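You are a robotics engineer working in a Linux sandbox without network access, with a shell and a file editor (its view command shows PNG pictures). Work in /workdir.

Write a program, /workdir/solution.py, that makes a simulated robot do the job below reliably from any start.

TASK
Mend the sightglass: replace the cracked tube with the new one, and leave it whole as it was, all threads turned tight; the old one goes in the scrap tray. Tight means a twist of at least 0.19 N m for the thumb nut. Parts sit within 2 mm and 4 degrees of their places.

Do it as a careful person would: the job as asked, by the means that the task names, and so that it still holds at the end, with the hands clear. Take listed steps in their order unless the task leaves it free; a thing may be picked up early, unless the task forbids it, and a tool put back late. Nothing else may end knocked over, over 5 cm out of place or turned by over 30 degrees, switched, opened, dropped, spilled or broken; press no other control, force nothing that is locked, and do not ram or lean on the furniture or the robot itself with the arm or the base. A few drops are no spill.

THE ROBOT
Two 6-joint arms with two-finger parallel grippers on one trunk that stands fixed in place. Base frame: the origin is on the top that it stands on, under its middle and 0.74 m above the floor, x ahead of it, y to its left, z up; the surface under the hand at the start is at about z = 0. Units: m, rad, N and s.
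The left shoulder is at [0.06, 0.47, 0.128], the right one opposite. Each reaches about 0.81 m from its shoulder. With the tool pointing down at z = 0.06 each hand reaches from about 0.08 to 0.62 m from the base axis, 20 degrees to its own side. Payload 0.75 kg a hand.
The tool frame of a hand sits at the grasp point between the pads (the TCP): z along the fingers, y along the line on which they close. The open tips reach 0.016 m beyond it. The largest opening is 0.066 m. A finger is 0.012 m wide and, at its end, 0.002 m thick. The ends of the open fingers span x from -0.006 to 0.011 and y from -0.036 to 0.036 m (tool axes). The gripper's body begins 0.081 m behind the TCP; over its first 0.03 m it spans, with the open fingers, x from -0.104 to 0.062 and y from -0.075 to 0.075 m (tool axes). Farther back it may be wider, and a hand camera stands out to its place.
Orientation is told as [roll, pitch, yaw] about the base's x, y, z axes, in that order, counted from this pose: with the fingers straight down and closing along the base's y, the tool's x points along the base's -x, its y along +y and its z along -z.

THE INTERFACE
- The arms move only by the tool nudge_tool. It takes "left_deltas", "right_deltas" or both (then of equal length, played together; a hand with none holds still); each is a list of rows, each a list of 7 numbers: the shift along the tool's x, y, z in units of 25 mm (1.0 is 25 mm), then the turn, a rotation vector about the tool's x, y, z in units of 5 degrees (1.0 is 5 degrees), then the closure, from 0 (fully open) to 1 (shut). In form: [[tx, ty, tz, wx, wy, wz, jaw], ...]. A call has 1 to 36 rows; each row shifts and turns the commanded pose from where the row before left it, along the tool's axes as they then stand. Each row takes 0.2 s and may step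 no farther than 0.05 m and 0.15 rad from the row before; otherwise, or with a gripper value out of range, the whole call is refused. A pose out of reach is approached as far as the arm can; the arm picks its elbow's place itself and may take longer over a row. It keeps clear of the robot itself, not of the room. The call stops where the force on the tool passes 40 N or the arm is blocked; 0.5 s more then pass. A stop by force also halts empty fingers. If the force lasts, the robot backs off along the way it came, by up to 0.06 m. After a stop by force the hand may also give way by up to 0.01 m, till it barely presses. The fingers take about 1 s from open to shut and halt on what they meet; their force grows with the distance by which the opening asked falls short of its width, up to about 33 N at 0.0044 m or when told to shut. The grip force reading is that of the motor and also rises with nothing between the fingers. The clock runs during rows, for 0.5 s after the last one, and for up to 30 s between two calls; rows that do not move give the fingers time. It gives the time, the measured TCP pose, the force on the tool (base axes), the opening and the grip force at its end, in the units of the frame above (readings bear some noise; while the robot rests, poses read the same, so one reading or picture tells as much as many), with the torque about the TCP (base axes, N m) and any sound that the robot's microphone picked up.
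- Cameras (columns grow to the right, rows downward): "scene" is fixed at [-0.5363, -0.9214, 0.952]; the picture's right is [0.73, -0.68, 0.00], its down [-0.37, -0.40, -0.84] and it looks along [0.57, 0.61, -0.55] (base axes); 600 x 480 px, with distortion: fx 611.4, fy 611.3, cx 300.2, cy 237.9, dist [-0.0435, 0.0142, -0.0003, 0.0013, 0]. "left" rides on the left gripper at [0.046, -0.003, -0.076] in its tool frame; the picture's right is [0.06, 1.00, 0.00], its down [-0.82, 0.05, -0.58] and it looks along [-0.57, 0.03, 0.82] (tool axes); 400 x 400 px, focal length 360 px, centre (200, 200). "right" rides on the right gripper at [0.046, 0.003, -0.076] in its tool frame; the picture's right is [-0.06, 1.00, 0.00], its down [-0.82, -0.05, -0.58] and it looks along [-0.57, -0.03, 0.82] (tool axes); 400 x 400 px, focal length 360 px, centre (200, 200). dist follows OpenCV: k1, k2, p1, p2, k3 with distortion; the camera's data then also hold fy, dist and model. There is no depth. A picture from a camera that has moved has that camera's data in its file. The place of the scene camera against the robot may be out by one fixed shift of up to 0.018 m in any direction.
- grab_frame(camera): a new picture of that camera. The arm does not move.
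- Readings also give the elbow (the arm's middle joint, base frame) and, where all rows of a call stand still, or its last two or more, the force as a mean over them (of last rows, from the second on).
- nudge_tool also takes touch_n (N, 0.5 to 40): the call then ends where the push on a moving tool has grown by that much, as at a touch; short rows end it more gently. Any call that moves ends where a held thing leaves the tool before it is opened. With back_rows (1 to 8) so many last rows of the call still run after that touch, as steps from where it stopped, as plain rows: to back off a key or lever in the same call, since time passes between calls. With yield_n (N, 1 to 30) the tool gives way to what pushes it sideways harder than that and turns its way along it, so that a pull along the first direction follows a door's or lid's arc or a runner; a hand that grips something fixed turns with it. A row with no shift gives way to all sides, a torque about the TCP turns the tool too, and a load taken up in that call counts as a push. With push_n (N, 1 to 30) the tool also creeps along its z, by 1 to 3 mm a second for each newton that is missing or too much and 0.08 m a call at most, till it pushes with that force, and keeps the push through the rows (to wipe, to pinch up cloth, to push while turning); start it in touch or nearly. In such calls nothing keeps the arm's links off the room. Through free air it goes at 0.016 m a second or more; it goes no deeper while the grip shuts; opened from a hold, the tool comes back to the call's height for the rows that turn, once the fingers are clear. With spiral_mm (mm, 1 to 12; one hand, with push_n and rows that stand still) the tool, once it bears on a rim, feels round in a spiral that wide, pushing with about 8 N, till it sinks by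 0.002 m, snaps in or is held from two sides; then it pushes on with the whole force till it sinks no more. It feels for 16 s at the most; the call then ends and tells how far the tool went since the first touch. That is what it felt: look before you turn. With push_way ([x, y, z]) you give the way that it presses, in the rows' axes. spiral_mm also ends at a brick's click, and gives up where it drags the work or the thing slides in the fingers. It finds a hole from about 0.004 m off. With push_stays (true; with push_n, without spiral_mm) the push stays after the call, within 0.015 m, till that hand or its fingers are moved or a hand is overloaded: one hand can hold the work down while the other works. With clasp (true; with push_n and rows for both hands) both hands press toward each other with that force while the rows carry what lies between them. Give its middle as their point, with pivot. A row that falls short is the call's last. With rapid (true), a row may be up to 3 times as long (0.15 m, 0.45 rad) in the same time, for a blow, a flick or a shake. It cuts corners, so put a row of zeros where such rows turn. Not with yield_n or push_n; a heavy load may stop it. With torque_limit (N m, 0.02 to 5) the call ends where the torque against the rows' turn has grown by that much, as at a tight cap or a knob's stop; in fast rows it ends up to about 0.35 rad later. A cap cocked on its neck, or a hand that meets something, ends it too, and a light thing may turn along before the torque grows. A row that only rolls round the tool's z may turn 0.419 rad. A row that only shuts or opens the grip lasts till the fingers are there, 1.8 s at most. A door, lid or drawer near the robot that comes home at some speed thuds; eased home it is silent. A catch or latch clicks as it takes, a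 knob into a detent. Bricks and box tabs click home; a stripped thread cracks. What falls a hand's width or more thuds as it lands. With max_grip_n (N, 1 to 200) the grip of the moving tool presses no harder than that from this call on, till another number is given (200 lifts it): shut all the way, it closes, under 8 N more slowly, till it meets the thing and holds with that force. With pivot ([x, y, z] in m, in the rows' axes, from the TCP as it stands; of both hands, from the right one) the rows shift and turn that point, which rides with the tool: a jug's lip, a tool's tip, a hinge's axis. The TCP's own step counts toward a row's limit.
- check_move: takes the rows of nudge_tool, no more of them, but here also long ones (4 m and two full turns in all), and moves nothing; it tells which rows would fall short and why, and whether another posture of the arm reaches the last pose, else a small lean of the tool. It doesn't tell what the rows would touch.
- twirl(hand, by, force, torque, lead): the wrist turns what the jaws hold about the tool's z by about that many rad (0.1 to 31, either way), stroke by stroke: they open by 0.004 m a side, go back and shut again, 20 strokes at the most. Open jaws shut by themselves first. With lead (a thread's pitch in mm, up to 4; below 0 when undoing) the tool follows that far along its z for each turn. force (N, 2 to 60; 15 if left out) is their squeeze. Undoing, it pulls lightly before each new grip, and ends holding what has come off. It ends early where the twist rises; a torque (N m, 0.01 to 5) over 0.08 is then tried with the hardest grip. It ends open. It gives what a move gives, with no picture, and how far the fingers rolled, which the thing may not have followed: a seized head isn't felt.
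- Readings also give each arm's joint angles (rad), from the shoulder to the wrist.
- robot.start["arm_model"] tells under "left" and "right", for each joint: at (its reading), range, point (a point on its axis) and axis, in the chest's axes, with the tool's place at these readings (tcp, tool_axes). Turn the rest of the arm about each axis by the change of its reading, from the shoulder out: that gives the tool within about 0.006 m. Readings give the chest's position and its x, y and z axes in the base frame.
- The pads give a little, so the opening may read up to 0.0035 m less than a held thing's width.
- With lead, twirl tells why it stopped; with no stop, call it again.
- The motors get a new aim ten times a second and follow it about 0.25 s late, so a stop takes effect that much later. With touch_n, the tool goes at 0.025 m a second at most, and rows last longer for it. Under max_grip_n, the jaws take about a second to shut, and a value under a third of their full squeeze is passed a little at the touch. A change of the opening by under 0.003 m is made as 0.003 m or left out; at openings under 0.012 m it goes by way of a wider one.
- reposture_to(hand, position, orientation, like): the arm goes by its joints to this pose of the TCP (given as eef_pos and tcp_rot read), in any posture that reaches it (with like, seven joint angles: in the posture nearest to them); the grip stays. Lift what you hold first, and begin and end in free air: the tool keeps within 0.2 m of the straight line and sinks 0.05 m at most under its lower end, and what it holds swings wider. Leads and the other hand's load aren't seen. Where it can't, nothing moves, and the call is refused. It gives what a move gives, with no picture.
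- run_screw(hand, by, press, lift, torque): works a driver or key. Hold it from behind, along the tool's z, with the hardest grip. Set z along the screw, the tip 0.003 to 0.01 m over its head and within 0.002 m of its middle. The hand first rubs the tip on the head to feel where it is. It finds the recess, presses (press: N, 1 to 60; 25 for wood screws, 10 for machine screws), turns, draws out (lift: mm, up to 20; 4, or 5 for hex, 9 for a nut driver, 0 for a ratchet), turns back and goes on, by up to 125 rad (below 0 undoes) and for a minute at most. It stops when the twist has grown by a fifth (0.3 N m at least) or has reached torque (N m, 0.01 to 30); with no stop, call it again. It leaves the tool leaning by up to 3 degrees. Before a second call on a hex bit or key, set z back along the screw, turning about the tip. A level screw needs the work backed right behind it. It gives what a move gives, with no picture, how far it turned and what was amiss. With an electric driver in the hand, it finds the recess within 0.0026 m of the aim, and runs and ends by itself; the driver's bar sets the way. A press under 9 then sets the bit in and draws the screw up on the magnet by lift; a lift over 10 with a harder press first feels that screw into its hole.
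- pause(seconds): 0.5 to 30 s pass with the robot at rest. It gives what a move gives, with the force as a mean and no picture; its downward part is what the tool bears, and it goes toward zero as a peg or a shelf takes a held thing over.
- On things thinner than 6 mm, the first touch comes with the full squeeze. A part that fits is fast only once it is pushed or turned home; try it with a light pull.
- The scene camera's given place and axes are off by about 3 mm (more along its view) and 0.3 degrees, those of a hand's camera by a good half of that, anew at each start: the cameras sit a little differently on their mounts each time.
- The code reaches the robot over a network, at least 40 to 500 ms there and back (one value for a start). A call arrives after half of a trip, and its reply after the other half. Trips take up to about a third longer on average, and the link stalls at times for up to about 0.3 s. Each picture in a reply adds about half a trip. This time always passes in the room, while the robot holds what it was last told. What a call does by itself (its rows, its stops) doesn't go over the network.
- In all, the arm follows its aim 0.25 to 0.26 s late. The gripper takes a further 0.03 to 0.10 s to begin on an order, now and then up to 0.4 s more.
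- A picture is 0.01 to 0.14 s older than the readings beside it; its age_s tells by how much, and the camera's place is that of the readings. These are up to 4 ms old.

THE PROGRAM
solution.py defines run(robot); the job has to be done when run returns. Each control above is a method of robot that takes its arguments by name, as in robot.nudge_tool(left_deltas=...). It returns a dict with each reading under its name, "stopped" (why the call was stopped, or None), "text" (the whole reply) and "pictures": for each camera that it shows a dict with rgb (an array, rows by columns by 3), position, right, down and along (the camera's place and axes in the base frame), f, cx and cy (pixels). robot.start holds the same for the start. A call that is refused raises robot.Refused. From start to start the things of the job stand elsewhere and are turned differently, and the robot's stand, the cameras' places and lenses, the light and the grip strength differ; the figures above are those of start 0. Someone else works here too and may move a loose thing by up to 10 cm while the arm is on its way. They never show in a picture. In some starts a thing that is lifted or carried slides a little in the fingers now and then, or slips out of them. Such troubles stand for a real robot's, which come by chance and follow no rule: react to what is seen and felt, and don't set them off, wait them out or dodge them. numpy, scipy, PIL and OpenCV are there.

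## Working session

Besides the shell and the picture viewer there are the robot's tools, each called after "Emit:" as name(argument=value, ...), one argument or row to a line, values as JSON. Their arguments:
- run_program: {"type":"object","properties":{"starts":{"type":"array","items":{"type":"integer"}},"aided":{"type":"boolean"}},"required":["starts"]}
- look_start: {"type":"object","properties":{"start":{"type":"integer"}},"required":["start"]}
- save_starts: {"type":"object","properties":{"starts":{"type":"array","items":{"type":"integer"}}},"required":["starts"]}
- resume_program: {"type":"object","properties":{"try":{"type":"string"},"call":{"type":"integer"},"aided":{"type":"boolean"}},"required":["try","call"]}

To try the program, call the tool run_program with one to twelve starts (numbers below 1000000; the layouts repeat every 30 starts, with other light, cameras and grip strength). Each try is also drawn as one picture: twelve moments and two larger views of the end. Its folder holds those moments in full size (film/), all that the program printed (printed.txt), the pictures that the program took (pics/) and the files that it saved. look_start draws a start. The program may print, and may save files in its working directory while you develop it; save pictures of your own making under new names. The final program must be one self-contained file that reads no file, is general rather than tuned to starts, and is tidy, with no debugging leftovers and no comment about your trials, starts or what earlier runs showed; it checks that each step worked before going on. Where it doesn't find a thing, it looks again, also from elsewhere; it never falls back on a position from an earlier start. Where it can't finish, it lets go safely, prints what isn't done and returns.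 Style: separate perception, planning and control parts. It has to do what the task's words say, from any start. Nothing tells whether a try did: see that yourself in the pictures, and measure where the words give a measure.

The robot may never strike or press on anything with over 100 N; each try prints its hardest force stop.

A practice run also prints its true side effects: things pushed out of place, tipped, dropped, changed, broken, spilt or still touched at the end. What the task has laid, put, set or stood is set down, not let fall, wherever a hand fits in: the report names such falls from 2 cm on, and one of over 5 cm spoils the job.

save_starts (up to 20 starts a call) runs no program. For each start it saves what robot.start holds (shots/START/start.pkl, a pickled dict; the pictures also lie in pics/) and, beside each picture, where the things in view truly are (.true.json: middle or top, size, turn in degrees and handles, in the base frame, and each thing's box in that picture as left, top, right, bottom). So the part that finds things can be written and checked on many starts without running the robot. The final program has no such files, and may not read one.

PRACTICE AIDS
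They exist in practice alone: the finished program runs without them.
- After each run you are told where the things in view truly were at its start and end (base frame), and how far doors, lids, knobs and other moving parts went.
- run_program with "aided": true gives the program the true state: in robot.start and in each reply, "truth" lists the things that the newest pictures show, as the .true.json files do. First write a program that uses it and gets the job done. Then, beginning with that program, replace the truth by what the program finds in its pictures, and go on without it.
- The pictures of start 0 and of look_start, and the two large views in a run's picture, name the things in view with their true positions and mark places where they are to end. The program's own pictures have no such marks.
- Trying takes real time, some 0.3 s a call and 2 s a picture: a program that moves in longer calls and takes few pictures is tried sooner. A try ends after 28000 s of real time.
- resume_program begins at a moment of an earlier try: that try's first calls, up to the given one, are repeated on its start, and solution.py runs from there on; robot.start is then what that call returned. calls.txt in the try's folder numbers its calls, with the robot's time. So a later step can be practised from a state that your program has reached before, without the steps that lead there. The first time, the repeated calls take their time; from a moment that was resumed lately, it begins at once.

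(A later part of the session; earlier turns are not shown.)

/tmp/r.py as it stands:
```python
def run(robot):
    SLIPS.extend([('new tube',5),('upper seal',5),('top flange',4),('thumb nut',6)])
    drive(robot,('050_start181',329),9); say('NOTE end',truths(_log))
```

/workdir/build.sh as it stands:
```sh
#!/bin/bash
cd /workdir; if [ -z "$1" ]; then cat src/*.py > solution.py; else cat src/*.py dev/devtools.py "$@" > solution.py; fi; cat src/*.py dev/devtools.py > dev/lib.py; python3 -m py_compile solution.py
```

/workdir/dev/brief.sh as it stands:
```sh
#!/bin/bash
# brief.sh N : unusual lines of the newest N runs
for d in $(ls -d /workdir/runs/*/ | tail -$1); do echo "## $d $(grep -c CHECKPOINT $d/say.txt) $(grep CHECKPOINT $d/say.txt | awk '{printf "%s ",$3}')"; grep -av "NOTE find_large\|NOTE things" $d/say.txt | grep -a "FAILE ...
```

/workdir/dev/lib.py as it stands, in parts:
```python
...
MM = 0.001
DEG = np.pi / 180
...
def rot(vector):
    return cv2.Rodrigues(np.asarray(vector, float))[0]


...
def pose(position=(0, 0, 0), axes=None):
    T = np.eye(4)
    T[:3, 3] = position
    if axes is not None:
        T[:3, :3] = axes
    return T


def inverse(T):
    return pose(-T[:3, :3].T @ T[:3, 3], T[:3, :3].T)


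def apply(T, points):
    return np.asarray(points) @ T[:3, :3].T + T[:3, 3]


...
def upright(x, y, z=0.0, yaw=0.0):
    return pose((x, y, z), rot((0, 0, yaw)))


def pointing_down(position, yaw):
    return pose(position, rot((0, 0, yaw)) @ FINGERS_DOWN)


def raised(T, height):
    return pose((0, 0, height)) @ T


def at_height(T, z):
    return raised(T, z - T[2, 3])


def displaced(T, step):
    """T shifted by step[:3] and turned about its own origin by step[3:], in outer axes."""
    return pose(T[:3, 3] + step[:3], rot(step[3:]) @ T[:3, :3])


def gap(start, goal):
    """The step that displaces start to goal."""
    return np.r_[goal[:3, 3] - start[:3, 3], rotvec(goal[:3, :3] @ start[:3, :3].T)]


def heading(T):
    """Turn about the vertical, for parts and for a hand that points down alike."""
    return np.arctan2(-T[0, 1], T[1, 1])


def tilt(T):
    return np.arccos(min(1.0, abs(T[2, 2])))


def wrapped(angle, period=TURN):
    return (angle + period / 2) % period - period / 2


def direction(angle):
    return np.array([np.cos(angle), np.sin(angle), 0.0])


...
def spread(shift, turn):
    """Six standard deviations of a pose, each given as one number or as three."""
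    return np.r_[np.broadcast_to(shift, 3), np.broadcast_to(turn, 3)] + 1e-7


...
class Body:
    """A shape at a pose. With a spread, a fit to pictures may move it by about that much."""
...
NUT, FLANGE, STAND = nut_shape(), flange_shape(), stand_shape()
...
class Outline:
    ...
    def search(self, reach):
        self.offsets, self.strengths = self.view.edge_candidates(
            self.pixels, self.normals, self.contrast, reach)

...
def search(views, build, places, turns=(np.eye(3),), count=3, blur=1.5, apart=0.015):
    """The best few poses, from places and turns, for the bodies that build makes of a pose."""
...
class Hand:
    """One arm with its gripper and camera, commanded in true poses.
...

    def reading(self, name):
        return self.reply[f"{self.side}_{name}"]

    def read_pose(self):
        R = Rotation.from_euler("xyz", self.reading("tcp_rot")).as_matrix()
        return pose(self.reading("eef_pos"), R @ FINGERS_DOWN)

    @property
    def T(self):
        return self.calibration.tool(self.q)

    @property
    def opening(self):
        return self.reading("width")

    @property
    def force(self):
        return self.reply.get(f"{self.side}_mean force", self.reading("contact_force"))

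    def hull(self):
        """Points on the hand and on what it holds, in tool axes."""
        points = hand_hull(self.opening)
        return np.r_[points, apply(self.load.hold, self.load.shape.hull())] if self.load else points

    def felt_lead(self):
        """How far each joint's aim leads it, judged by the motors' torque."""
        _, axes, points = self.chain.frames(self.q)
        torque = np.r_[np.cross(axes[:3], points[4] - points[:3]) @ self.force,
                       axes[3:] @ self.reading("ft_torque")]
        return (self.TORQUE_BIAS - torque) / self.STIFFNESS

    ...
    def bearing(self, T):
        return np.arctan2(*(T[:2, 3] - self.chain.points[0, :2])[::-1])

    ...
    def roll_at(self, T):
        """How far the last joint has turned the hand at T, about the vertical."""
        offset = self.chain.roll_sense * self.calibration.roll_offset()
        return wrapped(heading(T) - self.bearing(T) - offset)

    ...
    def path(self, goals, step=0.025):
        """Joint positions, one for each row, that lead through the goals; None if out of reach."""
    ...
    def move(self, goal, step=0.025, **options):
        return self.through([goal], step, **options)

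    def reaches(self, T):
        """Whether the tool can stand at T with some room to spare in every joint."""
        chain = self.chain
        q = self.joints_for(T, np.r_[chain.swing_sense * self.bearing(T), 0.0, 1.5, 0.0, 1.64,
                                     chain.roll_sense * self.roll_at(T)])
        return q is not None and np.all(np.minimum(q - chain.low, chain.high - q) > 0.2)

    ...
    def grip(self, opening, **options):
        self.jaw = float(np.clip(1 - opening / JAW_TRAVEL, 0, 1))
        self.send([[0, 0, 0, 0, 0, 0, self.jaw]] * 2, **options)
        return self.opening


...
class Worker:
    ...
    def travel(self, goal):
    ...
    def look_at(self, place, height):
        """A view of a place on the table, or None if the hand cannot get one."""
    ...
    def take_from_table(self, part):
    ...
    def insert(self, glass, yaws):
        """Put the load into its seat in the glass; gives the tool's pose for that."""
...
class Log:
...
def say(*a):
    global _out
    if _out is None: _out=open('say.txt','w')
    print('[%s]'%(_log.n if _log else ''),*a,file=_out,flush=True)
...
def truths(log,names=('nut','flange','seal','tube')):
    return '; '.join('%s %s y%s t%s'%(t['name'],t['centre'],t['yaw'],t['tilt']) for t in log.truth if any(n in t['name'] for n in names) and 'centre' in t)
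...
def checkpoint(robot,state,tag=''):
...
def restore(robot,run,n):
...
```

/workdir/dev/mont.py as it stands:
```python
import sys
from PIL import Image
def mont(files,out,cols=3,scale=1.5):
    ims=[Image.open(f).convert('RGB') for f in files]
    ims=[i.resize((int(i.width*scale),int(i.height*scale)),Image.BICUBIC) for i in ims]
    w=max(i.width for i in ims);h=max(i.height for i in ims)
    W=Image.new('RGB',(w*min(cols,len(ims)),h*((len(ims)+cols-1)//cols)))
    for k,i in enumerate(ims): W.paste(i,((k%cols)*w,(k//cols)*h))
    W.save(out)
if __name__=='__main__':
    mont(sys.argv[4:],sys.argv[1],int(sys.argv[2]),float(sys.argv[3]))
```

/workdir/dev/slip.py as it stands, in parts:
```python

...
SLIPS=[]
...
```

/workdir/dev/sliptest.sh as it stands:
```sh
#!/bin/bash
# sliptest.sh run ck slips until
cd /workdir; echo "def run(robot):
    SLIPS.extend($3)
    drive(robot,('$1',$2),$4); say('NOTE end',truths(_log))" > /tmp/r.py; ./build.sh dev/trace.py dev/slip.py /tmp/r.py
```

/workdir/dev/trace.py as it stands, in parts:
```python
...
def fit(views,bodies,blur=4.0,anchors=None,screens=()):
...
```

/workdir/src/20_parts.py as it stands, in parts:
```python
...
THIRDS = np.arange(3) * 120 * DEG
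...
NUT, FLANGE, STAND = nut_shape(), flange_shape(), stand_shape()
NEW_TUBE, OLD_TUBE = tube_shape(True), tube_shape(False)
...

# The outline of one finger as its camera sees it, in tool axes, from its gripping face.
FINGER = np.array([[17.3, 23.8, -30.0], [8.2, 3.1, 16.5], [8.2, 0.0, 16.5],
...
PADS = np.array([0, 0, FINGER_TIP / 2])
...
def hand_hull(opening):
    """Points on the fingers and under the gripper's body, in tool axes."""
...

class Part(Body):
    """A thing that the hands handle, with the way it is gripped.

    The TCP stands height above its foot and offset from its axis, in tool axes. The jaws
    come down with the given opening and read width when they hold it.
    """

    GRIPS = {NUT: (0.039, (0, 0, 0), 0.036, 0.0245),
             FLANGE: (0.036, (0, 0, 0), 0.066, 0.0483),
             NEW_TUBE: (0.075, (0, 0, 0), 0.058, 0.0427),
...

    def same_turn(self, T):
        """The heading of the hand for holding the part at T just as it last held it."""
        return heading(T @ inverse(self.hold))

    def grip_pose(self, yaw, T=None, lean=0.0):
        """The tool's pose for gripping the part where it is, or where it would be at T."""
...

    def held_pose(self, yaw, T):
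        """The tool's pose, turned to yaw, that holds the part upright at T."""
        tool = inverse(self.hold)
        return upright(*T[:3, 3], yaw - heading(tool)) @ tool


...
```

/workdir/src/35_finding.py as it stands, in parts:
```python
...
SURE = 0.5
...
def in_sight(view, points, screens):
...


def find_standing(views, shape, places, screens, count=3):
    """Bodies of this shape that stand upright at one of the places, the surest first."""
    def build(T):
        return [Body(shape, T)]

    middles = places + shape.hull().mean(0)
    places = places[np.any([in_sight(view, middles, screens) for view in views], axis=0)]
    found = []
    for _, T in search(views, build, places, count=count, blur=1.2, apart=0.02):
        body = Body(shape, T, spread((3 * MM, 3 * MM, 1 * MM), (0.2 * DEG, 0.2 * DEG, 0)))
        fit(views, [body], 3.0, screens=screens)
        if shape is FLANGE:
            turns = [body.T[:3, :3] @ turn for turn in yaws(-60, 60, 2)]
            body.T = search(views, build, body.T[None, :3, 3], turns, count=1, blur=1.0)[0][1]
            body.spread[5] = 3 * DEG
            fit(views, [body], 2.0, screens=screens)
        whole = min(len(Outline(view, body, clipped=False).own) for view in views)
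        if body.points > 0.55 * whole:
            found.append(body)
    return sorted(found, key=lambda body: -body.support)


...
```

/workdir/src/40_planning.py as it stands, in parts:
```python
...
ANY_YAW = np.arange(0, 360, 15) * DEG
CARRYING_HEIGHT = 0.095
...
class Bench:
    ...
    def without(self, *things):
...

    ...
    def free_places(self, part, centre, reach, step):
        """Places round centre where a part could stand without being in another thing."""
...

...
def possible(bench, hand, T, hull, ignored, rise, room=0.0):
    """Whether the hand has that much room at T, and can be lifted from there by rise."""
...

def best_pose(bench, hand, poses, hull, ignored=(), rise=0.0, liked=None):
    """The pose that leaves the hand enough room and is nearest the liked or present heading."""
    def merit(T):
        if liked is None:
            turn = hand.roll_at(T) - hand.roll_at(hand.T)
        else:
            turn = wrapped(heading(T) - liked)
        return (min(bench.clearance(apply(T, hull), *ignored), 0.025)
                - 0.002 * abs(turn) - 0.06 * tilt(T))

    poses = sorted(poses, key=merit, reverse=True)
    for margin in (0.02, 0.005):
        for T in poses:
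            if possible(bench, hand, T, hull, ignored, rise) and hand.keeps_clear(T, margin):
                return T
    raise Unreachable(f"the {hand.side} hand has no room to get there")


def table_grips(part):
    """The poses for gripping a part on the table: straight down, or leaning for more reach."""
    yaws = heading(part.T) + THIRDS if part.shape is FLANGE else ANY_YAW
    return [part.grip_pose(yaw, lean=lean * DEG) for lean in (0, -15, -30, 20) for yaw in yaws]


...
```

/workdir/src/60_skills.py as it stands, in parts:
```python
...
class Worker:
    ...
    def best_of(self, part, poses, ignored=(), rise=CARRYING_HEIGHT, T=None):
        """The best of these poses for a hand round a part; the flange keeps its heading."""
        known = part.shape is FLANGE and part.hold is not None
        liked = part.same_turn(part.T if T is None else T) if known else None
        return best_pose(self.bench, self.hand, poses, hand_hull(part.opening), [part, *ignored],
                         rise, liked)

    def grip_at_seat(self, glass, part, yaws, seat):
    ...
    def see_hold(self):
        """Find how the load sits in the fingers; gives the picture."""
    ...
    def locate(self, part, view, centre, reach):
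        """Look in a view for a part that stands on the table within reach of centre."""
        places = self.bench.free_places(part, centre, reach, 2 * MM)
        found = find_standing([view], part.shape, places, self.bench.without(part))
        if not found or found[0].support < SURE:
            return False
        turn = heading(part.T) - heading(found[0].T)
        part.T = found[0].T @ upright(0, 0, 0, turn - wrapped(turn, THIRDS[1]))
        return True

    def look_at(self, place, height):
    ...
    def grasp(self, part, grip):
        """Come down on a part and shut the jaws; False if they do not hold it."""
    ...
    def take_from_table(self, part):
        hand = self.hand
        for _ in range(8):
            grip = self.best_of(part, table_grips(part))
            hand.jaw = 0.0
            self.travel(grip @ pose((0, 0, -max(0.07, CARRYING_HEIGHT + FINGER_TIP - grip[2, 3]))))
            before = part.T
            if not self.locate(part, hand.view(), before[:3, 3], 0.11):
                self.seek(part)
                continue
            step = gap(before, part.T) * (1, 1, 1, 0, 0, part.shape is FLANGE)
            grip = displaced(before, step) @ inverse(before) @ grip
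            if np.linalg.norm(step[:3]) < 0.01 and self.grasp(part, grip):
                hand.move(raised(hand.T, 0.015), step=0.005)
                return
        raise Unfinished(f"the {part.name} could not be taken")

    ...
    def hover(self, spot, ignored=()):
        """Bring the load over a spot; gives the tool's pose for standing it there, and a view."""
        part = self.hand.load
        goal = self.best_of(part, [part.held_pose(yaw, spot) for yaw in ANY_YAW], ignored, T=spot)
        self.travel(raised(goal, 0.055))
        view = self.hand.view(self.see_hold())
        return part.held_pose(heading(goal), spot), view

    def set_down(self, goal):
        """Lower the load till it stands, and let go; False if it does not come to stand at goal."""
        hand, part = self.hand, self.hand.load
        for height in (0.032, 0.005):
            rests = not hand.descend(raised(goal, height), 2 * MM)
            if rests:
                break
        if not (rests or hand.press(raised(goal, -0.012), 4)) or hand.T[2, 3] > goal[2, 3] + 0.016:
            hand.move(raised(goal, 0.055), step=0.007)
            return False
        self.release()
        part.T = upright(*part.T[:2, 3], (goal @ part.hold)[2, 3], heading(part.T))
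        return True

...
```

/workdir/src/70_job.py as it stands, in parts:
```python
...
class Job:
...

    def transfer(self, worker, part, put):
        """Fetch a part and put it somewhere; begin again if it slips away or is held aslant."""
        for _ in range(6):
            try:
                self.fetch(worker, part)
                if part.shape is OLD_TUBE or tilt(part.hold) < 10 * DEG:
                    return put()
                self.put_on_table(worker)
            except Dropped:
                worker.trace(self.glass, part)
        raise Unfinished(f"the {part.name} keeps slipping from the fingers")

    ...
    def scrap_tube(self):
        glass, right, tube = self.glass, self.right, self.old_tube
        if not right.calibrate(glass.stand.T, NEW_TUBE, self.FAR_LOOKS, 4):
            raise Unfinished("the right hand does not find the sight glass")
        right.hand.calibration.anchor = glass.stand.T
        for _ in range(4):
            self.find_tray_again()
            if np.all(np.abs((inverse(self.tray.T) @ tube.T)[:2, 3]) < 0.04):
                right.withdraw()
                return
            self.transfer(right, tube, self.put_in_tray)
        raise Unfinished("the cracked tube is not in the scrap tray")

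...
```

```bash
cd /workdir && dev/brief.sh 1 300 20
```

```text
## /workdir/runs/053_start181/ 0 
[343] NOTE dropped new tube [274.85 249.51 117.58] [([0.31, 0.344, 0.022], 90), ([0.162, -0.062, 0.038], 0)]
[345] NOTE traced [274.85 249.51   0.  ] False
[349] locate ['new tube'] False t570 p [275.24 248.96 145.73] yaw15  w65.9 Fz5 Tz0.01 TRUE [0.31, 0.344] foot 0.0 tilt 90
[353] locate ['new tube'] False t573 p [197.29 250.51 217.26] yaw0  w65.9 Fz-4 Tz0.00 TRUE [0.31, 0.344] foot 0.0 tilt 90
[357] locate ['new tube'] False t576 p [197.77 130.68 220.55] yaw0  w65.9 Fz-4 Tz0.04 TRUE [0.31, 0.344] foot 0.0 tilt 90
[361] locate ['new tube'] False t580 p [ 87.84 286.14 220.82] yaw-30  w65.9 Fz4 Tz-0.02 TRUE [0.31, 0.344] foot 0.0 tilt 90
[365] locate ['new tube'] False t585 p [316.27 250.75 217.72] yaw0  w65.9 Fz-3 Tz0.00 TRUE [0.31, 0.344] foot 0.0 tilt 90
[369] locate ['new tube'] False t588 p [199.56 369.27 221.84] yaw0  w65.9 Fz4 Tz0.02 TRUE [0.31, 0.344] foot 0.0 tilt 90
[373] locate ['new tube'] False t593 p [116.24 198.   219.33] yaw-60  w65.9 Fz-7 Tz0.02 TRUE [0.31, 0.344] foot 0.0 tilt 90
[377] locate ['new tube'] False t597 p [325.92 168.23 219.56] yaw-30  w65.9 Fz-3 Tz0.03 TRUE [0.31, 0.344] foot 0.0 tilt 90
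[381] locate ['new tube'] False t603 p [ 88.79 407.48 221.07] yaw-30  w65.9 Fz1 Tz0.09 TRUE [0.31, 0.344] foot 0.0 tilt 90
[385] locate ['new tube'] False t608 p [314.69 369.04 218.2 ] yaw-0  w65.9 Fz-5 Tz0.02 TRUE [0.31, 0.344] foot 0.0 tilt 90
[389] locate ['new tube'] False t614 p [238.34  77.65 219.51] yaw-60  w65.9 Fz-7 Tz0.01 TRUE [0.31, 0.344] foot 0.0 tilt 90
[393] locate ['new tube'] False t619 p [ 35.06 325.17 221.28] yaw-90  w65.9 Fz3 Tz-0.02 TRUE [0.31, 0.344] foot 0.0 tilt 90
[397] locate ['new tube'] False t624 p [195.38 488.95 220.36] yaw-0  w65.9 Fz-0 Tz0.00 TRUE [0.31, 0.344] foot 0.0 tilt 90
[401] locate ['new tube'] False t632 p [154.68  88.9  215.91] yaw-90  w65.9 Fz-1 Tz-0.04 TRUE [0.31, 0.344] foot 0.0 tilt 90
[405] locate ['new tube'] False t636 p [355.12  74.59 219.63] yaw-60  w65.9 Fz-8 Tz0.00 TRUE [0.31, 0.344] foot 0.0 tilt 90
[409] locate ['new tube'] False t642 p [ 35.95 204.48 219.44] yaw-90  w65.9 Fz4 Tz0.00 TRUE [0.31, 0.344] foot 0.0 tilt 90
[413] locate ['new tube'] False t647 p [ 35.43 445.79 219.51] yaw-90  w65.9 Fz1 Tz-0.01 TRUE [0.31, 0.344] foot 0.0 tilt 90
[417] locate ['new tube'] False t654 p [325.08 449.57 216.12] yaw30  w65.9 Fz-4 Tz-0.01 TRUE [0.31, 0.344] foot 0.0 tilt 90
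```

```bash
cd /workdir && cat > /tmp/a.py <<'E'
import sys; sys.path.insert(0,'/workdir/dev')
import lib; from lib import *
import __main__
class R: pass
r=R(); r.start=pickle.load(open('/workdir/shots/0/start.pkl','rb'))
h=Hand(r,'left'); print(h.chain.low,h.chain.high)
for rad in (0.18,0.25,0.35,0.45,0.55):
  for lean in (35,55):
    row=''
    for a in range(0,360,20):   # direction in which the fingers point, from outward
        ok=0
        for flip in (0,1):
            b=-0.9; p=h.chain.points[0]*(1,1,0)+rad*direction(b)+(0,0,0.02)
            T=pointing_down(p,b+a*DEG+flip*np.pi)@pose(axes=rot((0,(1 if flip else -1)*lean*DEG,0)))
            assert np.dot(T[:3,2],direction(b+a*DEG))>0
            ok+=(1+flip)*int(abs(h.roll_at(T))<2.7 and bool(h.reaches(T)) and bool(h.reaches(raised(T,0.1))))
        row+=str(ok)
    print(rad,lean,row)
E
python3 /tmp/a.py; dev/sliptest.sh 050_start181 439 "[('thumb nut',7)]" 9
```

```text
[-3.05 -1.82  0.03 -3.05 -1.83 -3.05] [3.05 1.22 3.11 3.05 2.2  3.05]
0.18 35 003333322222333330
0.18 55 000333222222233300
0.25 35 113333332223333331
0.25 55 003333322222333330
0.35 35 113333332223333331
0.35 55 113333300000333331
0.45 35 113333330003333331
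0.45 55 113333000000033331
0.55 35 113333000000033331
0.55 55 113330000000003331
```

Emit:
resume_program(
  try="050_start181",
  call=439,
  aided=true,
)

```text
start 181: the program ran to its end; ended at 1032 s after 198 calls; force stops 0; side effects: none; picture: runs/054_start181/film.png
truly, at the start (base frame, m): rubber seal middle [0.22, 0.11, 0.063], turned -90.0 degrees; new tube middle [0.276, 0.314, 0.038], turned -121.0 degrees; top flange middle [0.22, 0.11, 0.152], turned -90.0 degrees; thumb nut middle [0.264, 0.11, 0.164], turned -90.0 degrees; thumb nut middle [0.198, 0.148, 0.164], turned -90.0 degrees; thumb nut middle [0.198, 0.072, 0.164], turned -90.0 degrees; cracked tube middle [0.22, 0.11, 0.099], turned -90.0 degrees; scrap tray top [0.287, -0.086, 0.004], turned -70.0 degrees; leaflet middle [0.488, 0.256, 0.133], turned -89.0 degrees; scrap tray middle [0.287, -0.086, 0.02], turned -70.0 degrees
truly, at the end (base frame, m): rubber seal middle [0.22, 0.109, 0.063], turned -91.0 degrees; new tube middle [0.22, 0.109, 0.099], turned -151.0 degrees; rubber seal middle [0.22, 0.109, 0.134], turned -122.0 degrees; top flange middle [0.22, 0.11, 0.152], turned -90.0 degrees; thumb nut middle [0.264, 0.11, 0.164], turned 95.0 degrees; thumb nut middle [0.198, 0.148, 0.164], turned 148.0 degrees; thumb nut middle [0.198, 0.072, 0.164], turned 135.0 degrees; cracked tube middle [0.162, -0.062, 0.038], turned -106.0 degrees; scrap tray top [0.287, -0.086, 0.004], turned -70.0 degrees; scrap tray middle [0.287, -0.086, 0.02], turned -70.0 degrees; can bell middle [-0.05, 0.09, 0.015], turned -77.0 degrees; leaflet middle [0.488, 0.256, 0.133], turned -89.0 degrees
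```

```bash
cd /workdir && dev/brief.sh 1 300 8
```

```text
## /workdir/runs/054_start181/ 1 637 
[454] NOTE dropped thumb nut [208.48 218.24 144.9 ] [([0.203, 0.227, 0.018], 0), ([-0.048, 0.209, 0.018], 0), ([-0.069, 0.288, 0.018], 0)]
[456] NOTE traced [208.48 218.24   0.  ] False
[637] NOTE end rubber seal [0.22, 0.109, 0.063] y-91.0 t0; new tube [0.22, 0.109, 0.099] y-151.0 t0; rubber seal [0.22, 0.109, 0.134] y-122.0 t180; top flange [0.22, 0.11, 0.152] y-90.0 t0; thumb nut [0.264, 0.11, 0.164] y95.0 t0; thumb nut [0.198, 0.148, 0.164] y148.0 t0; thumb nut [0.198, 0.072, 0
```

```bash
cd /workdir && cat > dev/topple.py <<'E'

def topple(job,w,part,yaw=None,lean=-55):
    h=w.hand; w.take_from_table(part)
    base=h.bearing(h.T) if yaw is None else h.bearing(h.T)+yaw*DEG
    p=h.T[:3,3]*(1,1,0)
    w.travel(pointing_down(p+(0,0,0.13),base)@pose(axes=rot((0,lean*DEG,0))))
    h.move(at_height(h.T,0.075 if part.shape is not NUT else 0.06),step=0.01,rest=2)
    part.T=upright(*(h.T@part.hold)[:2,3]); h.load=None; h.grip(0.066); h.move(raised(h.T,0.08))
    job.robot.pause(seconds=2); job.robot.grab_frame(camera='scene'); say('NOTE toppled',part.name,truths(_log,(part.name[-4:],)))
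E
cat > /tmp/r.py <<'E'
def run(robot):
    global _log
    robot=_log=Log(robot); job,k=restore(robot,'050_start181',329); w=job.left
    for part,yaw in ((job.glass.nuts[0],0),(job.glass.nuts[1],40),(job.glass.nuts[2],-40),(job.new_tube,-30)):
        try: topple(job,w,part,yaw)
        except Unfinished as e: say('NOTE',e)
    checkpoint(robot,(job,k),'toppled')
    for part in (*job.glass.nuts,job.new_tube):
        for z in (0.22,0.14):
            v=w.look_at(part.T[:3,3],z)
            if v: pickle.dump((v,part.name,part.T,_log.truth),open('view_%d.pkl'%_log.n,'wb'))
E
./build.sh dev/trace.py dev/topple.py /tmp/r.py
```

```text
(no output)
```

Emit:
resume_program(
  try="050_start181",
  call=329,
  aided=true,
)

```text
start 181: the program crashed; ended at 677 s after 88 calls; force stops 0; side effects: none; picture: runs/055_start181/film.png
truly, at the start (base frame, m): rubber seal middle [0.22, 0.11, 0.063], turned -90.0 degrees; new tube middle [0.276, 0.314, 0.038], turned -121.0 degrees; top flange middle [0.22, 0.11, 0.152], turned -90.0 degrees; thumb nut middle [0.264, 0.11, 0.164], turned -90.0 degrees; thumb nut middle [0.198, 0.148, 0.164], turned -90.0 degrees; thumb nut middle [0.198, 0.072, 0.164], turned -90.0 degrees; cracked tube middle [0.22, 0.11, 0.099], turned -90.0 degrees; scrap tray top [0.287, -0.086, 0.004], turned -70.0 degrees; leaflet middle [0.488, 0.256, 0.133], turned -89.0 degrees; scrap tray middle [0.287, -0.086, 0.02], turned -70.0 degrees
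truly, at the end (base frame, m): rubber seal middle [0.22, 0.109, 0.063], turned -92.0 degrees; new tube middle [0.276, 0.302, 0.022], turned -155.0 degrees; rubber seal middle [0.279, 0.419, 0.006], turned -31.0 degrees; top flange middle [0.061, 0.249, 0.017], turned -105.0 degrees; thumb nut middle [0.201, 0.345, 0.012], turned 120.0 degrees; thumb nut middle [-0.098, 0.256, 0.012], turned 116.0 degrees; thumb nut middle [0.004, 0.303, 0.012], turned 140.0 degrees; cracked tube middle [0.162, -0.062, 0.038], turned -106.0 degrees; scrap tray top [0.287, -0.086, 0.004], turned -70.0 degrees; leaflet middle [0.488, 0.256, 0.133], turned -89.0 degrees; can bell middle [-0.05, 0.09, 0.015], turned -77.0 degrees
Traceback (most recent call last):
  File "solution.py", line 2194, in run
    if v: pickle.dump((v,part.name,part.T,_log.truth),open('view_%d.pkl'%_log.n,'wb'))
          ~~~~~~~~~~~^^^^^^^^^^^^^^^^^^^^^^^^^^^^^^^^^^^^^^^^^^^^^^^^^^^^^^^^^^^^^^^^^
_pickle.PicklingError: Can't pickle <class '<run_path>.View'>: import of module '<run_path>' failed
```

```bash
cd /workdir && dev/brief.sh 1 300 8; d=$(ls -d runs/*/ | tail -1); cat $d/printed.txt | tail -5; python3 dev/mont.py /tmp/m.png 4 0.8 $(ls $d/pics/*left.png | tail -8)
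```

```text
## /workdir/runs/055_start181/ 1 413 
[350] NOTE toppled thumb nut thumb nut [0.201, 0.345, 0.012] y120.0 t81; thumb nut [-0.048, 0.209, 0.018] y-41.0 t0; thumb nut [-0.069, 0.288, 0.018] y-69.0 t0
[373] NOTE toppled thumb nut thumb nut [0.201, 0.345, 0.012] y120.0 t81; thumb nut [-0.095, 0.261, 0.012] y72.0 t81; thumb nut [-0.069, 0.289, 0.018] y-68.0 t0
[394] NOTE toppled thumb nut thumb nut [0.201, 0.345, 0.012] y120.0 t81; thumb nut [-0.098, 0.256, 0.012] y116.0 t81; thumb nut [0.004, 0.303, 0.012] y140.0 t81
[413] NOTE toppled new tube new tube [0.276, 0.302, 0.022] y-155.0 t90; cracked tube [0.162, -0.062, 0.038] y-106.0 t0
  File "solution.py", line 2194, in run
    if v: pickle.dump((v,part.name,part.T,_log.truth),open('view_%d.pkl'%_log.n,'wb'))
          ~~~~~~~~~~~^^^^^^^^^^^^^^^^^^^^^^^^^^^^^^^^^^^^^^^^^^^^^^^^^^^^^^^^^^^^^^^^^
_pickle.PicklingError: Can't pickle <class '<run_path>.View'>: import of module '<run_path>' failed
```

View /tmp/m.png

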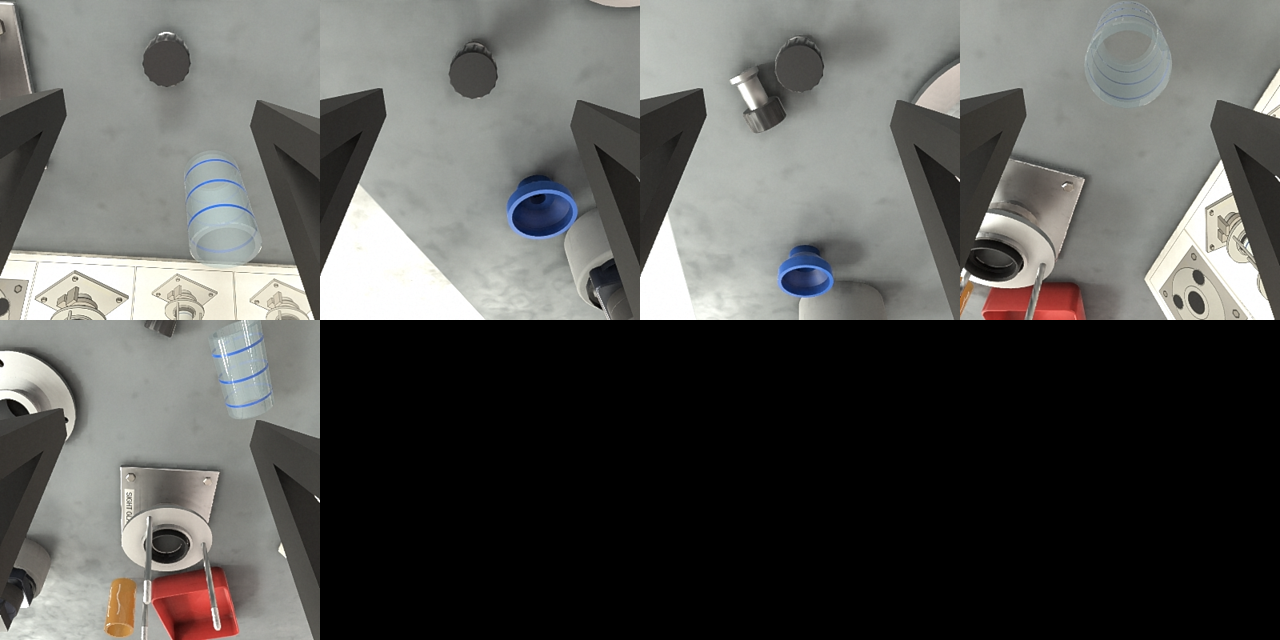

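```bash
cd /workdir && cp -r src dev/src_v1 && python3 - <<'E'
import glob,re,collections,numpy as np
S=collections.defaultdict(list)
for f in glob.glob('/workdir/runs/04[89]*/say.txt')+glob.glob('/workdir/runs/050*/say.txt'):
    cur=[]
    for l in open(f,errors='ignore'):
        m=re.search(r'fit find_standing b:([\d.]+)',l)
        if m: cur.append(float(m[1]))
        m=re.search(r"\] locate \['(.*?)'\] (True|False)",l)
        if m: S[m[1],m[2]].append(sorted(cur[-3:])[::-1]+[0,0]); cur=[]
for k,v in S.items(): print(k,len(v),np.percentile([x[0] for x in v],[0,10,50,100]).round(2),'second max',max(x[1] for x in v))
E
cat > /tmp/e.py <<'E'
def rep(f,a,b):
    f='/workdir/src/'+f; s=open(f).read(); assert s.count(a)==1,(f,a,s.count(a)); open(f,'w').write(s.replace(a,b))
rep('20_parts.py','''# The outline of one finger''','''# How a part lies that has toppled: its top toward x, and the place to grip it over the origin.
ON_ITS_SIDE = {shape: pose((0, 0, z), rot((0, angle * DEG, 0))) @ pose((0, 0, -grip))
               for shape, z, angle, grip in ((NUT, 0.0135, 81, 0.029), (NEW_TUBE, 0.022, 90, 0.038),
                                             (OLD_TUBE, 0.022, 90, 0.038))}

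# The outline of one finger''')
E
```

```text
('new tube', 'True') 48 [0.55 0.64 0.7  0.74] second max 0.37
('upper seal', 'True') 29 [0.69 0.72 0.77 0.82] second max 0.4
('top flange', 'True') 25 [0.11 0.14 0.22 0.3 ] second max 0.29
('thumb nut', 'True') 74 [0.57 0.62 0.67 0.73] second max 0.61
('cracked tube', 'True') 26 [0.8  0.81 0.82 0.85] second max 0.57
('thumb nut', 'False') 3 [0.2  0.2  0.2  0.27] second max 0.2
('upper seal', 'False') 2 [0.11 0.12 0.18 0.24] second max 0.17
('top flange', 'False') 1 [0.21 0.21 0.21 0.21] second max 0.14
('new tube', 'False') 3 [0.16 0.16 0.18 0.28] second max 0.16
```

```bash
cd /workdir && cat >> /tmp/e.py <<'E'
rep('20_parts.py','''    def same_turn(self, T):
''','''    @property
    def toppled(self):
        return tilt(self.T) > 45 * DEG

    def settle_at(self, T):
        """Take on the pose T, or one that looks the same and is turned less from the last."""
        if tilt(T) < 45 * DEG:
            alike = [T @ upright(0, 0, 0, turn) for turn in THIRDS]
        else:
            side = ON_ITS_SIDE[self.shape]
            turns = [0] if self.shape is NUT else [0, np.pi]
            alike = [T @ inverse(side) @ upright(0, 0, 0, turn) @ side for turn in turns]
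        self.T = min(alike, key=lambda T: np.linalg.norm(gap(self.T, T)[3:]))

    def same_turn(self, T):
''')
rep('20_parts.py','''    def held_pose(self, yaw, T):
''','''    def side_grips(self, T):
        """The tool's poses for gripping the part on its side at T: two leaning, two straight."""
        side = ON_ITS_SIDE[self.shape]
        middle = apply(T, (0, 0, -side[0, 3] / side[0, 2]))
        return [pointing_down(middle, heading(T) + turn) @ pose(axes=rot((0, lean * DEG, 0)))
                @ pose(-PADS) for turn, lean in ((0, 35), (np.pi, -55), (0, 0), (np.pi, 0))]

    def held_pose(self, yaw, T):
''')
rep('35_finding.py','''def find_standing(views, shape, places, screens, count=3):
    """Bodies of this shape that stand upright at one of the places, the surest first."""
    def build(T):
        return [Body(shape, T)]

    middles = places + shape.hull().mean(0)
    places = places[np.any([in_sight(view, middles, screens) for view in views], axis=0)]
    found = []
    for _, T in search(views, build, places, count=count, blur=1.2, apart=0.02):
        body = Body(shape, T, spread((3 * MM, 3 * MM, 1 * MM), (0.2 * DEG, 0.2 * DEG, 0)))
        fit(views, [body], 3.0, screens=screens)
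''','''def find_on_table(views, shape, places, screens, toppled=False):
    """Bodies of this shape that stand, or lie toppled, at one of the places; the surest first."""
    def build(T):
        return [Body(shape, T @ rest)]

    rest, turns = (ON_ITS_SIDE[shape], yaws(0, 360, 10)) if toppled else (np.eye(4), [np.eye(3)])
    middles = places + apply(rest, shape.hull()).mean(0)
    places = places[np.any([in_sight(view, middles, screens) for view in views], axis=0)]
    found = []
    for _, T in search(views, build, places, turns, blur=1.2, apart=0.02):
        body = build(T)[0]
        body.spread = spread((3 * MM, 3 * MM, MM), (0.2 * DEG, 0.2 * DEG, 5 * DEG * toppled))
        fit(views, [body], 5.0 if toppled else 3.0, screens=screens)
''')
rep('70_job.py','find_standing(','find_on_table(')
rep('60_skills.py','''        """Look in a view for a part that stands on the table within reach of centre."""
        places = self.bench.free_places(part, centre, reach, 2 * MM)
        found = find_standing([view], part.shape, places, self.bench.without(part))
        if not found or found[0].support < SURE:
            return False
        turn = heading(part.T) - heading(found[0].T)
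        part.T = found[0].T @ upright(0, 0, 0, turn - wrapped(turn, THIRDS[1]))
        return True
''','''        """Look in a view for a part that is on the table within reach of centre."""
        places, others = self.bench.free_places(part, centre, reach, 2 * MM), self.bench.without(part)
        found = find_on_table([view], part.shape, places, others)
        if part.shape in ON_ITS_SIDE and not any(body.support > 0.6 for body in found):
            found += find_on_table([view], part.shape, places, others, toppled=True)
        best = max(found, key=lambda body: body.support, default=None)
        if not best or best.support < SURE:
            return False
        part.settle_at(best.T)
        return True
''')
rep('60_skills.py','''        known = part.shape is FLANGE and part.hold is not None
        liked = part.same_turn(part.T if T is None else T) if known else None
        return best_pose(self.bench, self.hand, poses, hand_hull(part.opening), [part, *ignored],
                         rise, liked)
''','''        T = part.T if T is None else T
        liked = part.same_turn(T) if part.shape is FLANGE and part.hold is not None else None
        return best_pose(self.bench, self.hand, poses, swept_hull(part.opening), [part, *ignored],
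                         rise, liked, T)
''')
rep('20_parts.py','''class Part(Body):
''','''def swept_hull(opening):
    """Points on the hand, where it is and where it comes from."""
    return np.r_[hand_hull(opening), hand_hull(opening) - (0, 0, 0.09)]


class Part(Body):
''')
rep('40_planning.py','''def best_pose(bench, hand, poses, hull, ignored=(), rise=0.0, liked=None):
    """The pose that leaves the hand enough room and is nearest the liked or present heading."""
''','''def best_pose(bench, hand, poses, hull, ignored=(), rise=0.0, liked=None, work=np.eye(4)):
    """The pose with enough room, in line with the work, and near the liked or present heading."""
''')
rep('40_planning.py','0.06 * tilt(T))','0.06 * tilt(inverse(work) @ T))')
rep('40_planning.py','''    yaws = heading(part.T) + THIRDS if part.shape is FLANGE else ANY_YAW
    return [part.grip_pose(yaw, lean=lean * DEG) for lean in (0, -15, -30, 20) for yaw in yaws]
''','''    if part.toppled:
        return part.side_grips(part.T)
    yaws = heading(part.T) + THIRDS if part.shape is FLANGE else ANY_YAW
    return [part.grip_pose(yaw, lean=lean * DEG) for lean in (0, -15, -30, 20) for yaw in yaws]


def placings(bench, hand, spot):
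    """The poses for standing the load at a spot.

    What is held crosswise cannot be stood up. It is laid so that a leaning hand can take it.
    """
    part = hand.load
    if tilt(part.hold) < 65 * DEG:
        return [part.held_pose(yaw, spot) for yaw in ANY_YAW]
    rests = [spot @ upright(0, 0, 0, yaw) @ ON_ITS_SIDE[part.shape] for yaw in ANY_YAW]
    hull = swept_hull(part.opening)
    return [rest @ inverse(part.hold) for rest in rests
            if any(possible(bench, hand, T, hull, [part], CARRYING_HEIGHT, 0.01)
                   for T in part.side_grips(rest)[:2])]
''')
rep('60_skills.py','''            step = gap(before, part.T) * (1, 1, 1, 0, 0, part.shape is FLANGE)
            grip = displaced(before, step) @ inverse(before) @ grip
            if np.linalg.norm(step[:3]) < 0.01 and self.grasp(part, grip):
''','''            step = gap(before, part.T) * (1, 1, 1, 1, 1, part.shape is FLANGE or part.toppled)
            if np.linalg.norm(step[:3]) > 0.01 or np.linalg.norm(step[3:]) > 20 * DEG:
                continue
            if self.grasp(part, displaced(before, step * (1, 1, 1, 0, 0, 1)) @ inverse(before) @ grip):
''')
rep('60_skills.py','''        goal = self.best_of(part, [part.held_pose(yaw, spot) for yaw in ANY_YAW], ignored, T=spot)
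        self.travel(raised(goal, 0.055))
        view = self.hand.view(self.see_hold())
        return part.held_pose(heading(goal), spot), view
''','''        goal = self.best_of(part, placings(self.bench, self.hand, spot), ignored, T=spot)
        rest = goal @ part.hold
        self.travel(raised(goal, 0.055))
        view = self.hand.view(self.see_hold())
        return rest @ inverse(part.hold), view
''')
rep('60_skills.py','''        part.T = upright(*part.T[:2, 3], (goal @ part.hold)[2, 3], heading(part.T))
''','''        rest = goal @ part.hold
        part.T = displaced(rest, gap(rest, part.T) * (1, 1, 0, 0, 0, 1))
''')
rep('70_job.py','''    def transfer(self, worker, part, put):''','''    def transfer(self, worker, part, put, slant=10 * DEG):''')
rep('70_job.py','if part.shape is OLD_TUBE or tilt(part.hold) < 10 * DEG:','if tilt(part.hold) < slant:')
rep('70_job.py','self.transfer(right, tube, self.put_in_tray)','self.transfer(right, tube, self.put_in_tray, 32 * DEG)')
E
python3 /tmp/e.py; echo "def run(robot):
    drive(robot,('055_start181',413),9); say('NOTE end',truths(_log))" > /tmp/r.py; ./build.sh dev/trace.py /tmp/r.py
```

```text
(no output)
```

Emit:
resume_program(
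  try="055_start181",
  call=413,
  aided=true,
)

```text
start 181: the program ran to its end; ended at 895 s after 128 calls; force stops 0; side effects: none; picture: runs/056_start181/film.png
truly, at the start (base frame, m): rubber seal middle [0.22, 0.11, 0.063], turned -90.0 degrees; new tube middle [0.276, 0.314, 0.038], turned -121.0 degrees; top flange middle [0.22, 0.11, 0.152], turned -90.0 degrees; thumb nut middle [0.264, 0.11, 0.164], turned -90.0 degrees; thumb nut middle [0.198, 0.148, 0.164], turned -90.0 degrees; thumb nut middle [0.198, 0.072, 0.164], turned -90.0 degrees; cracked tube middle [0.22, 0.11, 0.099], turned -90.0 degrees; scrap tray top [0.287, -0.086, 0.004], turned -70.0 degrees; leaflet middle [0.488, 0.256, 0.133], turned -89.0 degrees; scrap tray middle [0.287, -0.086, 0.02], turned -70.0 degrees
truly, at the end (base frame, m): rubber seal middle [0.22, 0.109, 0.063], turned -92.0 degrees; new tube middle [0.228, 0.323, 0.022], turned 122.0 degrees; rubber seal middle [0.279, 0.419, 0.006], turned -31.0 degrees; top flange middle [0.061, 0.249, 0.017], turned -105.0 degrees; thumb nut middle [0.188, 0.358, 0.013], turned 153.0 degrees; thumb nut middle [-0.098, 0.256, 0.012], turned 116.0 degrees; thumb nut middle [0.004, 0.303, 0.012], turned 140.0 degrees; cracked tube middle [0.162, -0.062, 0.038], turned -106.0 degrees; scrap tray top [0.287, -0.086, 0.004], turned -70.0 degrees; leaflet middle [0.488, 0.256, 0.133], turned -89.0 degrees; can bell middle [-0.05, 0.09, 0.015], turned -77.0 degrees; scrap tray middle [0.287, -0.086, 0.02], turned -70.0 degrees
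```

```bash
cd /workdir; d=$(ls -d runs/*/ | tail -1); grep -av "fit sight\|fit find_hold" $d/say.txt | cut -c1-200 | head -70
```

```text
[413] ===== put_tube_in
[417]   fit find_on_table b:0.15/225 body[-0.19 -0.68  0.01  0.01  0.06  0.  ]
[417]   fit find_on_table b:0.12/232 body[-0.73  1.78 -0.2  -0.   -0.    0.  ]
[417]   fit find_on_table b:0.14/148 body[ 0.73  0.15 -0.07 -0.    0.03 -0.  ]
[417]   fit find_on_table b:0.16/230 body[ 0.59 -0.54  0.22  0.    0.09 -0.46]
[417]   fit find_on_table b:0.12/164 body[ 1.55 -0.89  0.26  0.01 -0.02 -1.57]
[417]   fit find_on_table b:0.16/206 body[ 0.77  0.61 -0.03 -0.01 -0.    0.17]
[417] locate ['new tube'] False t677 p [302.13 261.09 147.67] yaw-75  w65.5 Fz-4 Tz-0.01 TRUE [0.276, 0.302] foot -0.008 tilt 90
[421]   fit find_on_table b:0.28/194 body[-0.2  -0.14 -0.41 -0.03 -0.06  0.  ]
[421]   fit find_on_table b:0.23/189 body[-1.43 -0.62 -0.06 -0.01  0.06 -0.  ]
[421]   fit find_on_table b:0.12/189 body[-0.87 -0.06  0.01 -0.02  0.03 -0.  ]
[421]   fit find_on_table b:0.73/195 body[ 3.68  2.1   0.18 -0.03 -0.01 -4.93]
[421]   fit find_on_table b:0.61/131 body[ 3.32  1.55 -0.09  0.04  0.02 -4.57]
[421]   fit find_on_table b:0.40/213 body[ 1.71  0.63  0.45  0.01  0.   -4.77]
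[421] locate ['new tube'] True t682 p [263.2  323.14 221.53] yaw-61  w65.5 Fz-1 Tz0.05 TRUE [0.276, 0.302] foot -0.008 tilt 90
[421] NOTE seek new tube [300.74 258.82   0.  ] [259.42 337.83  22.18]
[425]   fit find_on_table b:0.20/306 body[-0.73 -0.48  0.63 -0.08  0.01  0.  ]
[425]   fit find_on_table b:0.16/292 body[-0.31 -1.02 -0.22  0.02 -0.04 -0.  ]
[425]   fit find_on_table b:0.13/244 body[ 1.02 -0.92  0.22 -0.02 -0.04  0.  ]
[425]   fit find_on_table b:0.71/298 body[-4.74 -1.71  0.98  0.05  0.02  4.92]
[425]   fit find_on_table b:0.41/359 body[ 1.15  1.7   1.73 -0.04 -0.02 -4.95]
[425]   fit find_on_table b:0.63/214 body[ 3.25  2.31  0.07  0.12  0.06 -4.92]
[425] locate ['new tube'] True t689 p [277.83 304.79 110.92] yaw-65  w65.5 Fz5 Tz-0.02 TRUE [0.276, 0.302] foot -0.008 tilt 90
[434] descend  True t706 p [275.79 303.35  30.66] yaw-65 miss [ 0.1  -0.02 -0.59  0.1   0.1  -0.02] w57.5 Fz2 Tz-0.01 
[435] grasp ['new tube'] True t708 p [275.98 303.35  30.76] yaw-65  w42.6 Fz1 Tz0.03 TRUE [0.276, 0.302] foot -0.009 tilt 90
[440]   hold new tube [-0.72  0.04  0.79  0.02  0.31  0.  ] 
[444] descend  True t720 p [230.42 319.61  61.88] yaw-150 miss [-0.14 -0.69 -0.92 -0.12  0.29 -0.16] w42.6 Fz5 Tz0.01 TRUE [0.229, 0.319] foot 0.022 tilt 91
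[449] descend  True t727 p [230.37 320.09  36.99] yaw-150 miss [-0.19 -0.21  1.19 -0.11 -0.23 -0.12] w42.6 Fz-7 Tz-0.01 TRUE [0.229, 0.319] foot -0.002 tilt 90
[454] press  True t733 p [231.49 319.06  30.59] yaw-150 miss [ 0.93 -1.25 11.79 -0.28 -0.21  0.11] w42.6 Fz22 Tz-0.07 TRUE [0.23, 0.318] foot -0.009 tilt 90
[457] release   t736 p [230.3  318.61  65.46] yaw-150  w57.8 Fz-7 Tz-0.01 
[457] set_down  True t736 p [230.3  318.61  65.46] yaw-150  w57.8 Fz-7 Tz-0.01 
[461]   fit find_on_table b:0.25/244 body[-3.37 -0.65  0.48 -0.03  0.03 -0.  ]
[461]   fit find_on_table b:0.24/213 body[-0.44 -0.61  0.47  0.01  0.03 -0.  ]
[461]   fit find_on_table b:0.04/159 body[ 0.33  0.48  0.3  -0.   -0.    0.  ]
[461]   fit find_on_table b:0.70/257 body[-0.54 -0.39  0.15 -0.09  0.16  0.08]
[461]   fit find_on_table b:0.52/256 body[-1.4  -0.61  0.49  0.02 -0.03 -0.17]
[461]   fit find_on_table b:0.45/372 body[ 1.25  0.77  0.46 -0.04  0.06  0.32]
[461] locate ['new tube'] True t744 p [167.75 279.97  75.42] yaw31  w65.7 Fz5 Tz0.16 TRUE [0.228, 0.322] foot -0.007 tilt 90
[465] descend  False t756 p [223.86 316.57  33.37] yaw29 miss [ 2.3  -1.25  6.49  0.8  -0.34 -1.12] w57.3 Fz17 Tz0.07 
[467] grasp ['new tube'] False t759 p [221.97 318.22  80.04] yaw30  w57.8 Fz-8 Tz-0.19 TRUE [0.228, 0.322] foot -0.007 tilt 90
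[471]   fit find_on_table b:0.27/244 body[-2.67 -0.28  1.1  -0.09  0.01  0.  ]
[471]   fit find_on_table b:0.25/213 body[-1.58 -0.53  0.52 -0.01  0.01 -0.  ]
[471]   fit find_on_table b:0.21/201 body[ 1.03 -0.59  0.36  0.    0.02  0.  ]
[471]   fit find_on_table b:0.67/259 body[-0.91 -0.42  0.11 -0.08  0.14  0.1 ]
[471]   fit find_on_table b:0.49/262 body[-1.8  -0.25  0.31  0.02 -0.04  0.51]
[471]   fit find_on_table b:0.45/371 body[ 1.35  2.18 -0.18  0.01 -0.02 -1.19]
[471] locate ['new tube'] True t762 p [163.25 284.62  74.95] yaw31  w65.7 Fz3 Tz0.13 TRUE [0.228, 0.322] foot -0.007 tilt 90
[475] descend  False t775 p [223.57 317.65  32.73] yaw29 miss [ 2.   -0.74  5.77  1.02 -0.47 -1.13] w57.5 Fz18 Tz0.03 
[477] grasp ['new tube'] False t777 p [221.88 319.77  80.02] yaw30  w57.8 Fz-7 Tz-0.17 TRUE [0.228, 0.323] foot -0.006 tilt 90
[481]   fit find_on_table b:0.26/244 body[-2.26  0.35  0.43 -0.11  0.   -0.  ]
[481]   fit find_on_table b:0.26/213 body[ 0.1   1.65  0.14 -0.02  0.01  0.  ]
[481]   fit find_on_table b:0.20/175 body[-0.54 -0.8  -0.62  0.02  0.01  0.  ]
[481]   fit find_on_table b:0.67/257 body[ 0.44 -0.25 -0.34 -0.09  0.15  0.1 ]
[481]   fit find_on_table b:0.49/256 body[-0.5  -0.24 -0.1   0.02 -0.04  0.32]
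[481]   fit find_on_table b:0.45/371 body[ 2.51  2.12 -0.51 -0.    0.   -1.21]
[481] locate ['new tube'] True t780 p [160.94 284.83  74.62] yaw30  w65.7 Fz4 Tz0.08 TRUE [0.228, 0.323] foot -0.006 tilt 90
[485] descend  False t793 p [223.28 318.06  32.83] yaw29 miss [ 2.36 -1.08  6.34  0.73 -0.49 -0.99] w57.3 Fz20 Tz0.15 
[487] grasp ['new tube'] False t796 p [221.65 320.5   80.05] yaw30  w57.8 Fz-8 Tz-0.15 TRUE [0.228, 0.323] foot -0.006 tilt 90
[491]   fit find_on_table b:0.27/244 body[-3.19 -2.13  1.01 -0.04  0.05  0.  ]
[491]   fit find_on_table b:0.27/206 body[-1.76 -2.16  0.19  0.03  0.    0.  ]
[491]   fit find_on_table b:0.23/196 body[-0.49 -1.68  0.13  0.01  0.01 -0.  ]
[491]   fit find_on_table b:0.67/397 body[-0.06 -0.52  0.55 -0.11  0.19  1.24]
[491]   fit find_on_table b:0.46/371 body[ 0.18  0.55  0.1  -0.01  0.02  0.02]
[491]   fit find_on_table b:0.50/257 body[-1.2   0.77  0.55  0.01 -0.02  1.51]
[491] locate ['new tube'] True t799 p [161.73 284.12  74.72] yaw31  w65.7 Fz4 Tz0.13 TRUE [0.228, 0.323] foot -0.006 tilt 90
[495] descend  False t812 p [223.15 317.51  33.48] yaw30 miss [ 1.76 -0.76  6.37  0.61 -0.3  -0.85] w57.3 Fz18 Tz0.18 
[497] grasp ['new tube'] False t814 p [221.   321.28  79.18] yaw32  w57.8 Fz-7 Tz-0.18 TRUE [0.228, 0.323] foot -0.006 tilt 90
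[501]   fit find_on_table b:0.28/237 body[-2.19 -1.93  0.96 -0.03  0.03 -0.  ]
[501]   fit find_on_table b:0.26/208 body[-0.29  1.9   0.67  0.03  0.02 -0.  ]
[501]   fit find_on_table b:0.20/194 body[-0.17  0.93  0.48 -0.01 -0.03  0.  ]
```

```bash
cd /workdir && d=$(ls -d runs/*/ | tail -1); ls $d/film; python3 dev/mont.py /tmp/m.png 3 1.0 $d/fits/0461_*4.jpg $(ls $d/film/*.png | sed -n '6,10p'); ls $d/fits | sed -n '20,32p'
```

```text
00_541s.png
01_572s.png
02_603s.png
03_635s.png
04_669s.png
05_673s.png
06_709s.png
07_750s.png
08_790s.png
09_832s.png
10_877s.png
11_895s.png
0440_020.jpg
0440_021.jpg
0440_022.jpg
0461_023.jpg
0461_024.jpg
0461_025.jpg
0461_026.jpg
0461_027.jpg
0461_028.jpg
0471_029.jpg
0471_030.jpg
0471_031.jpg
0471_032.jpg
```

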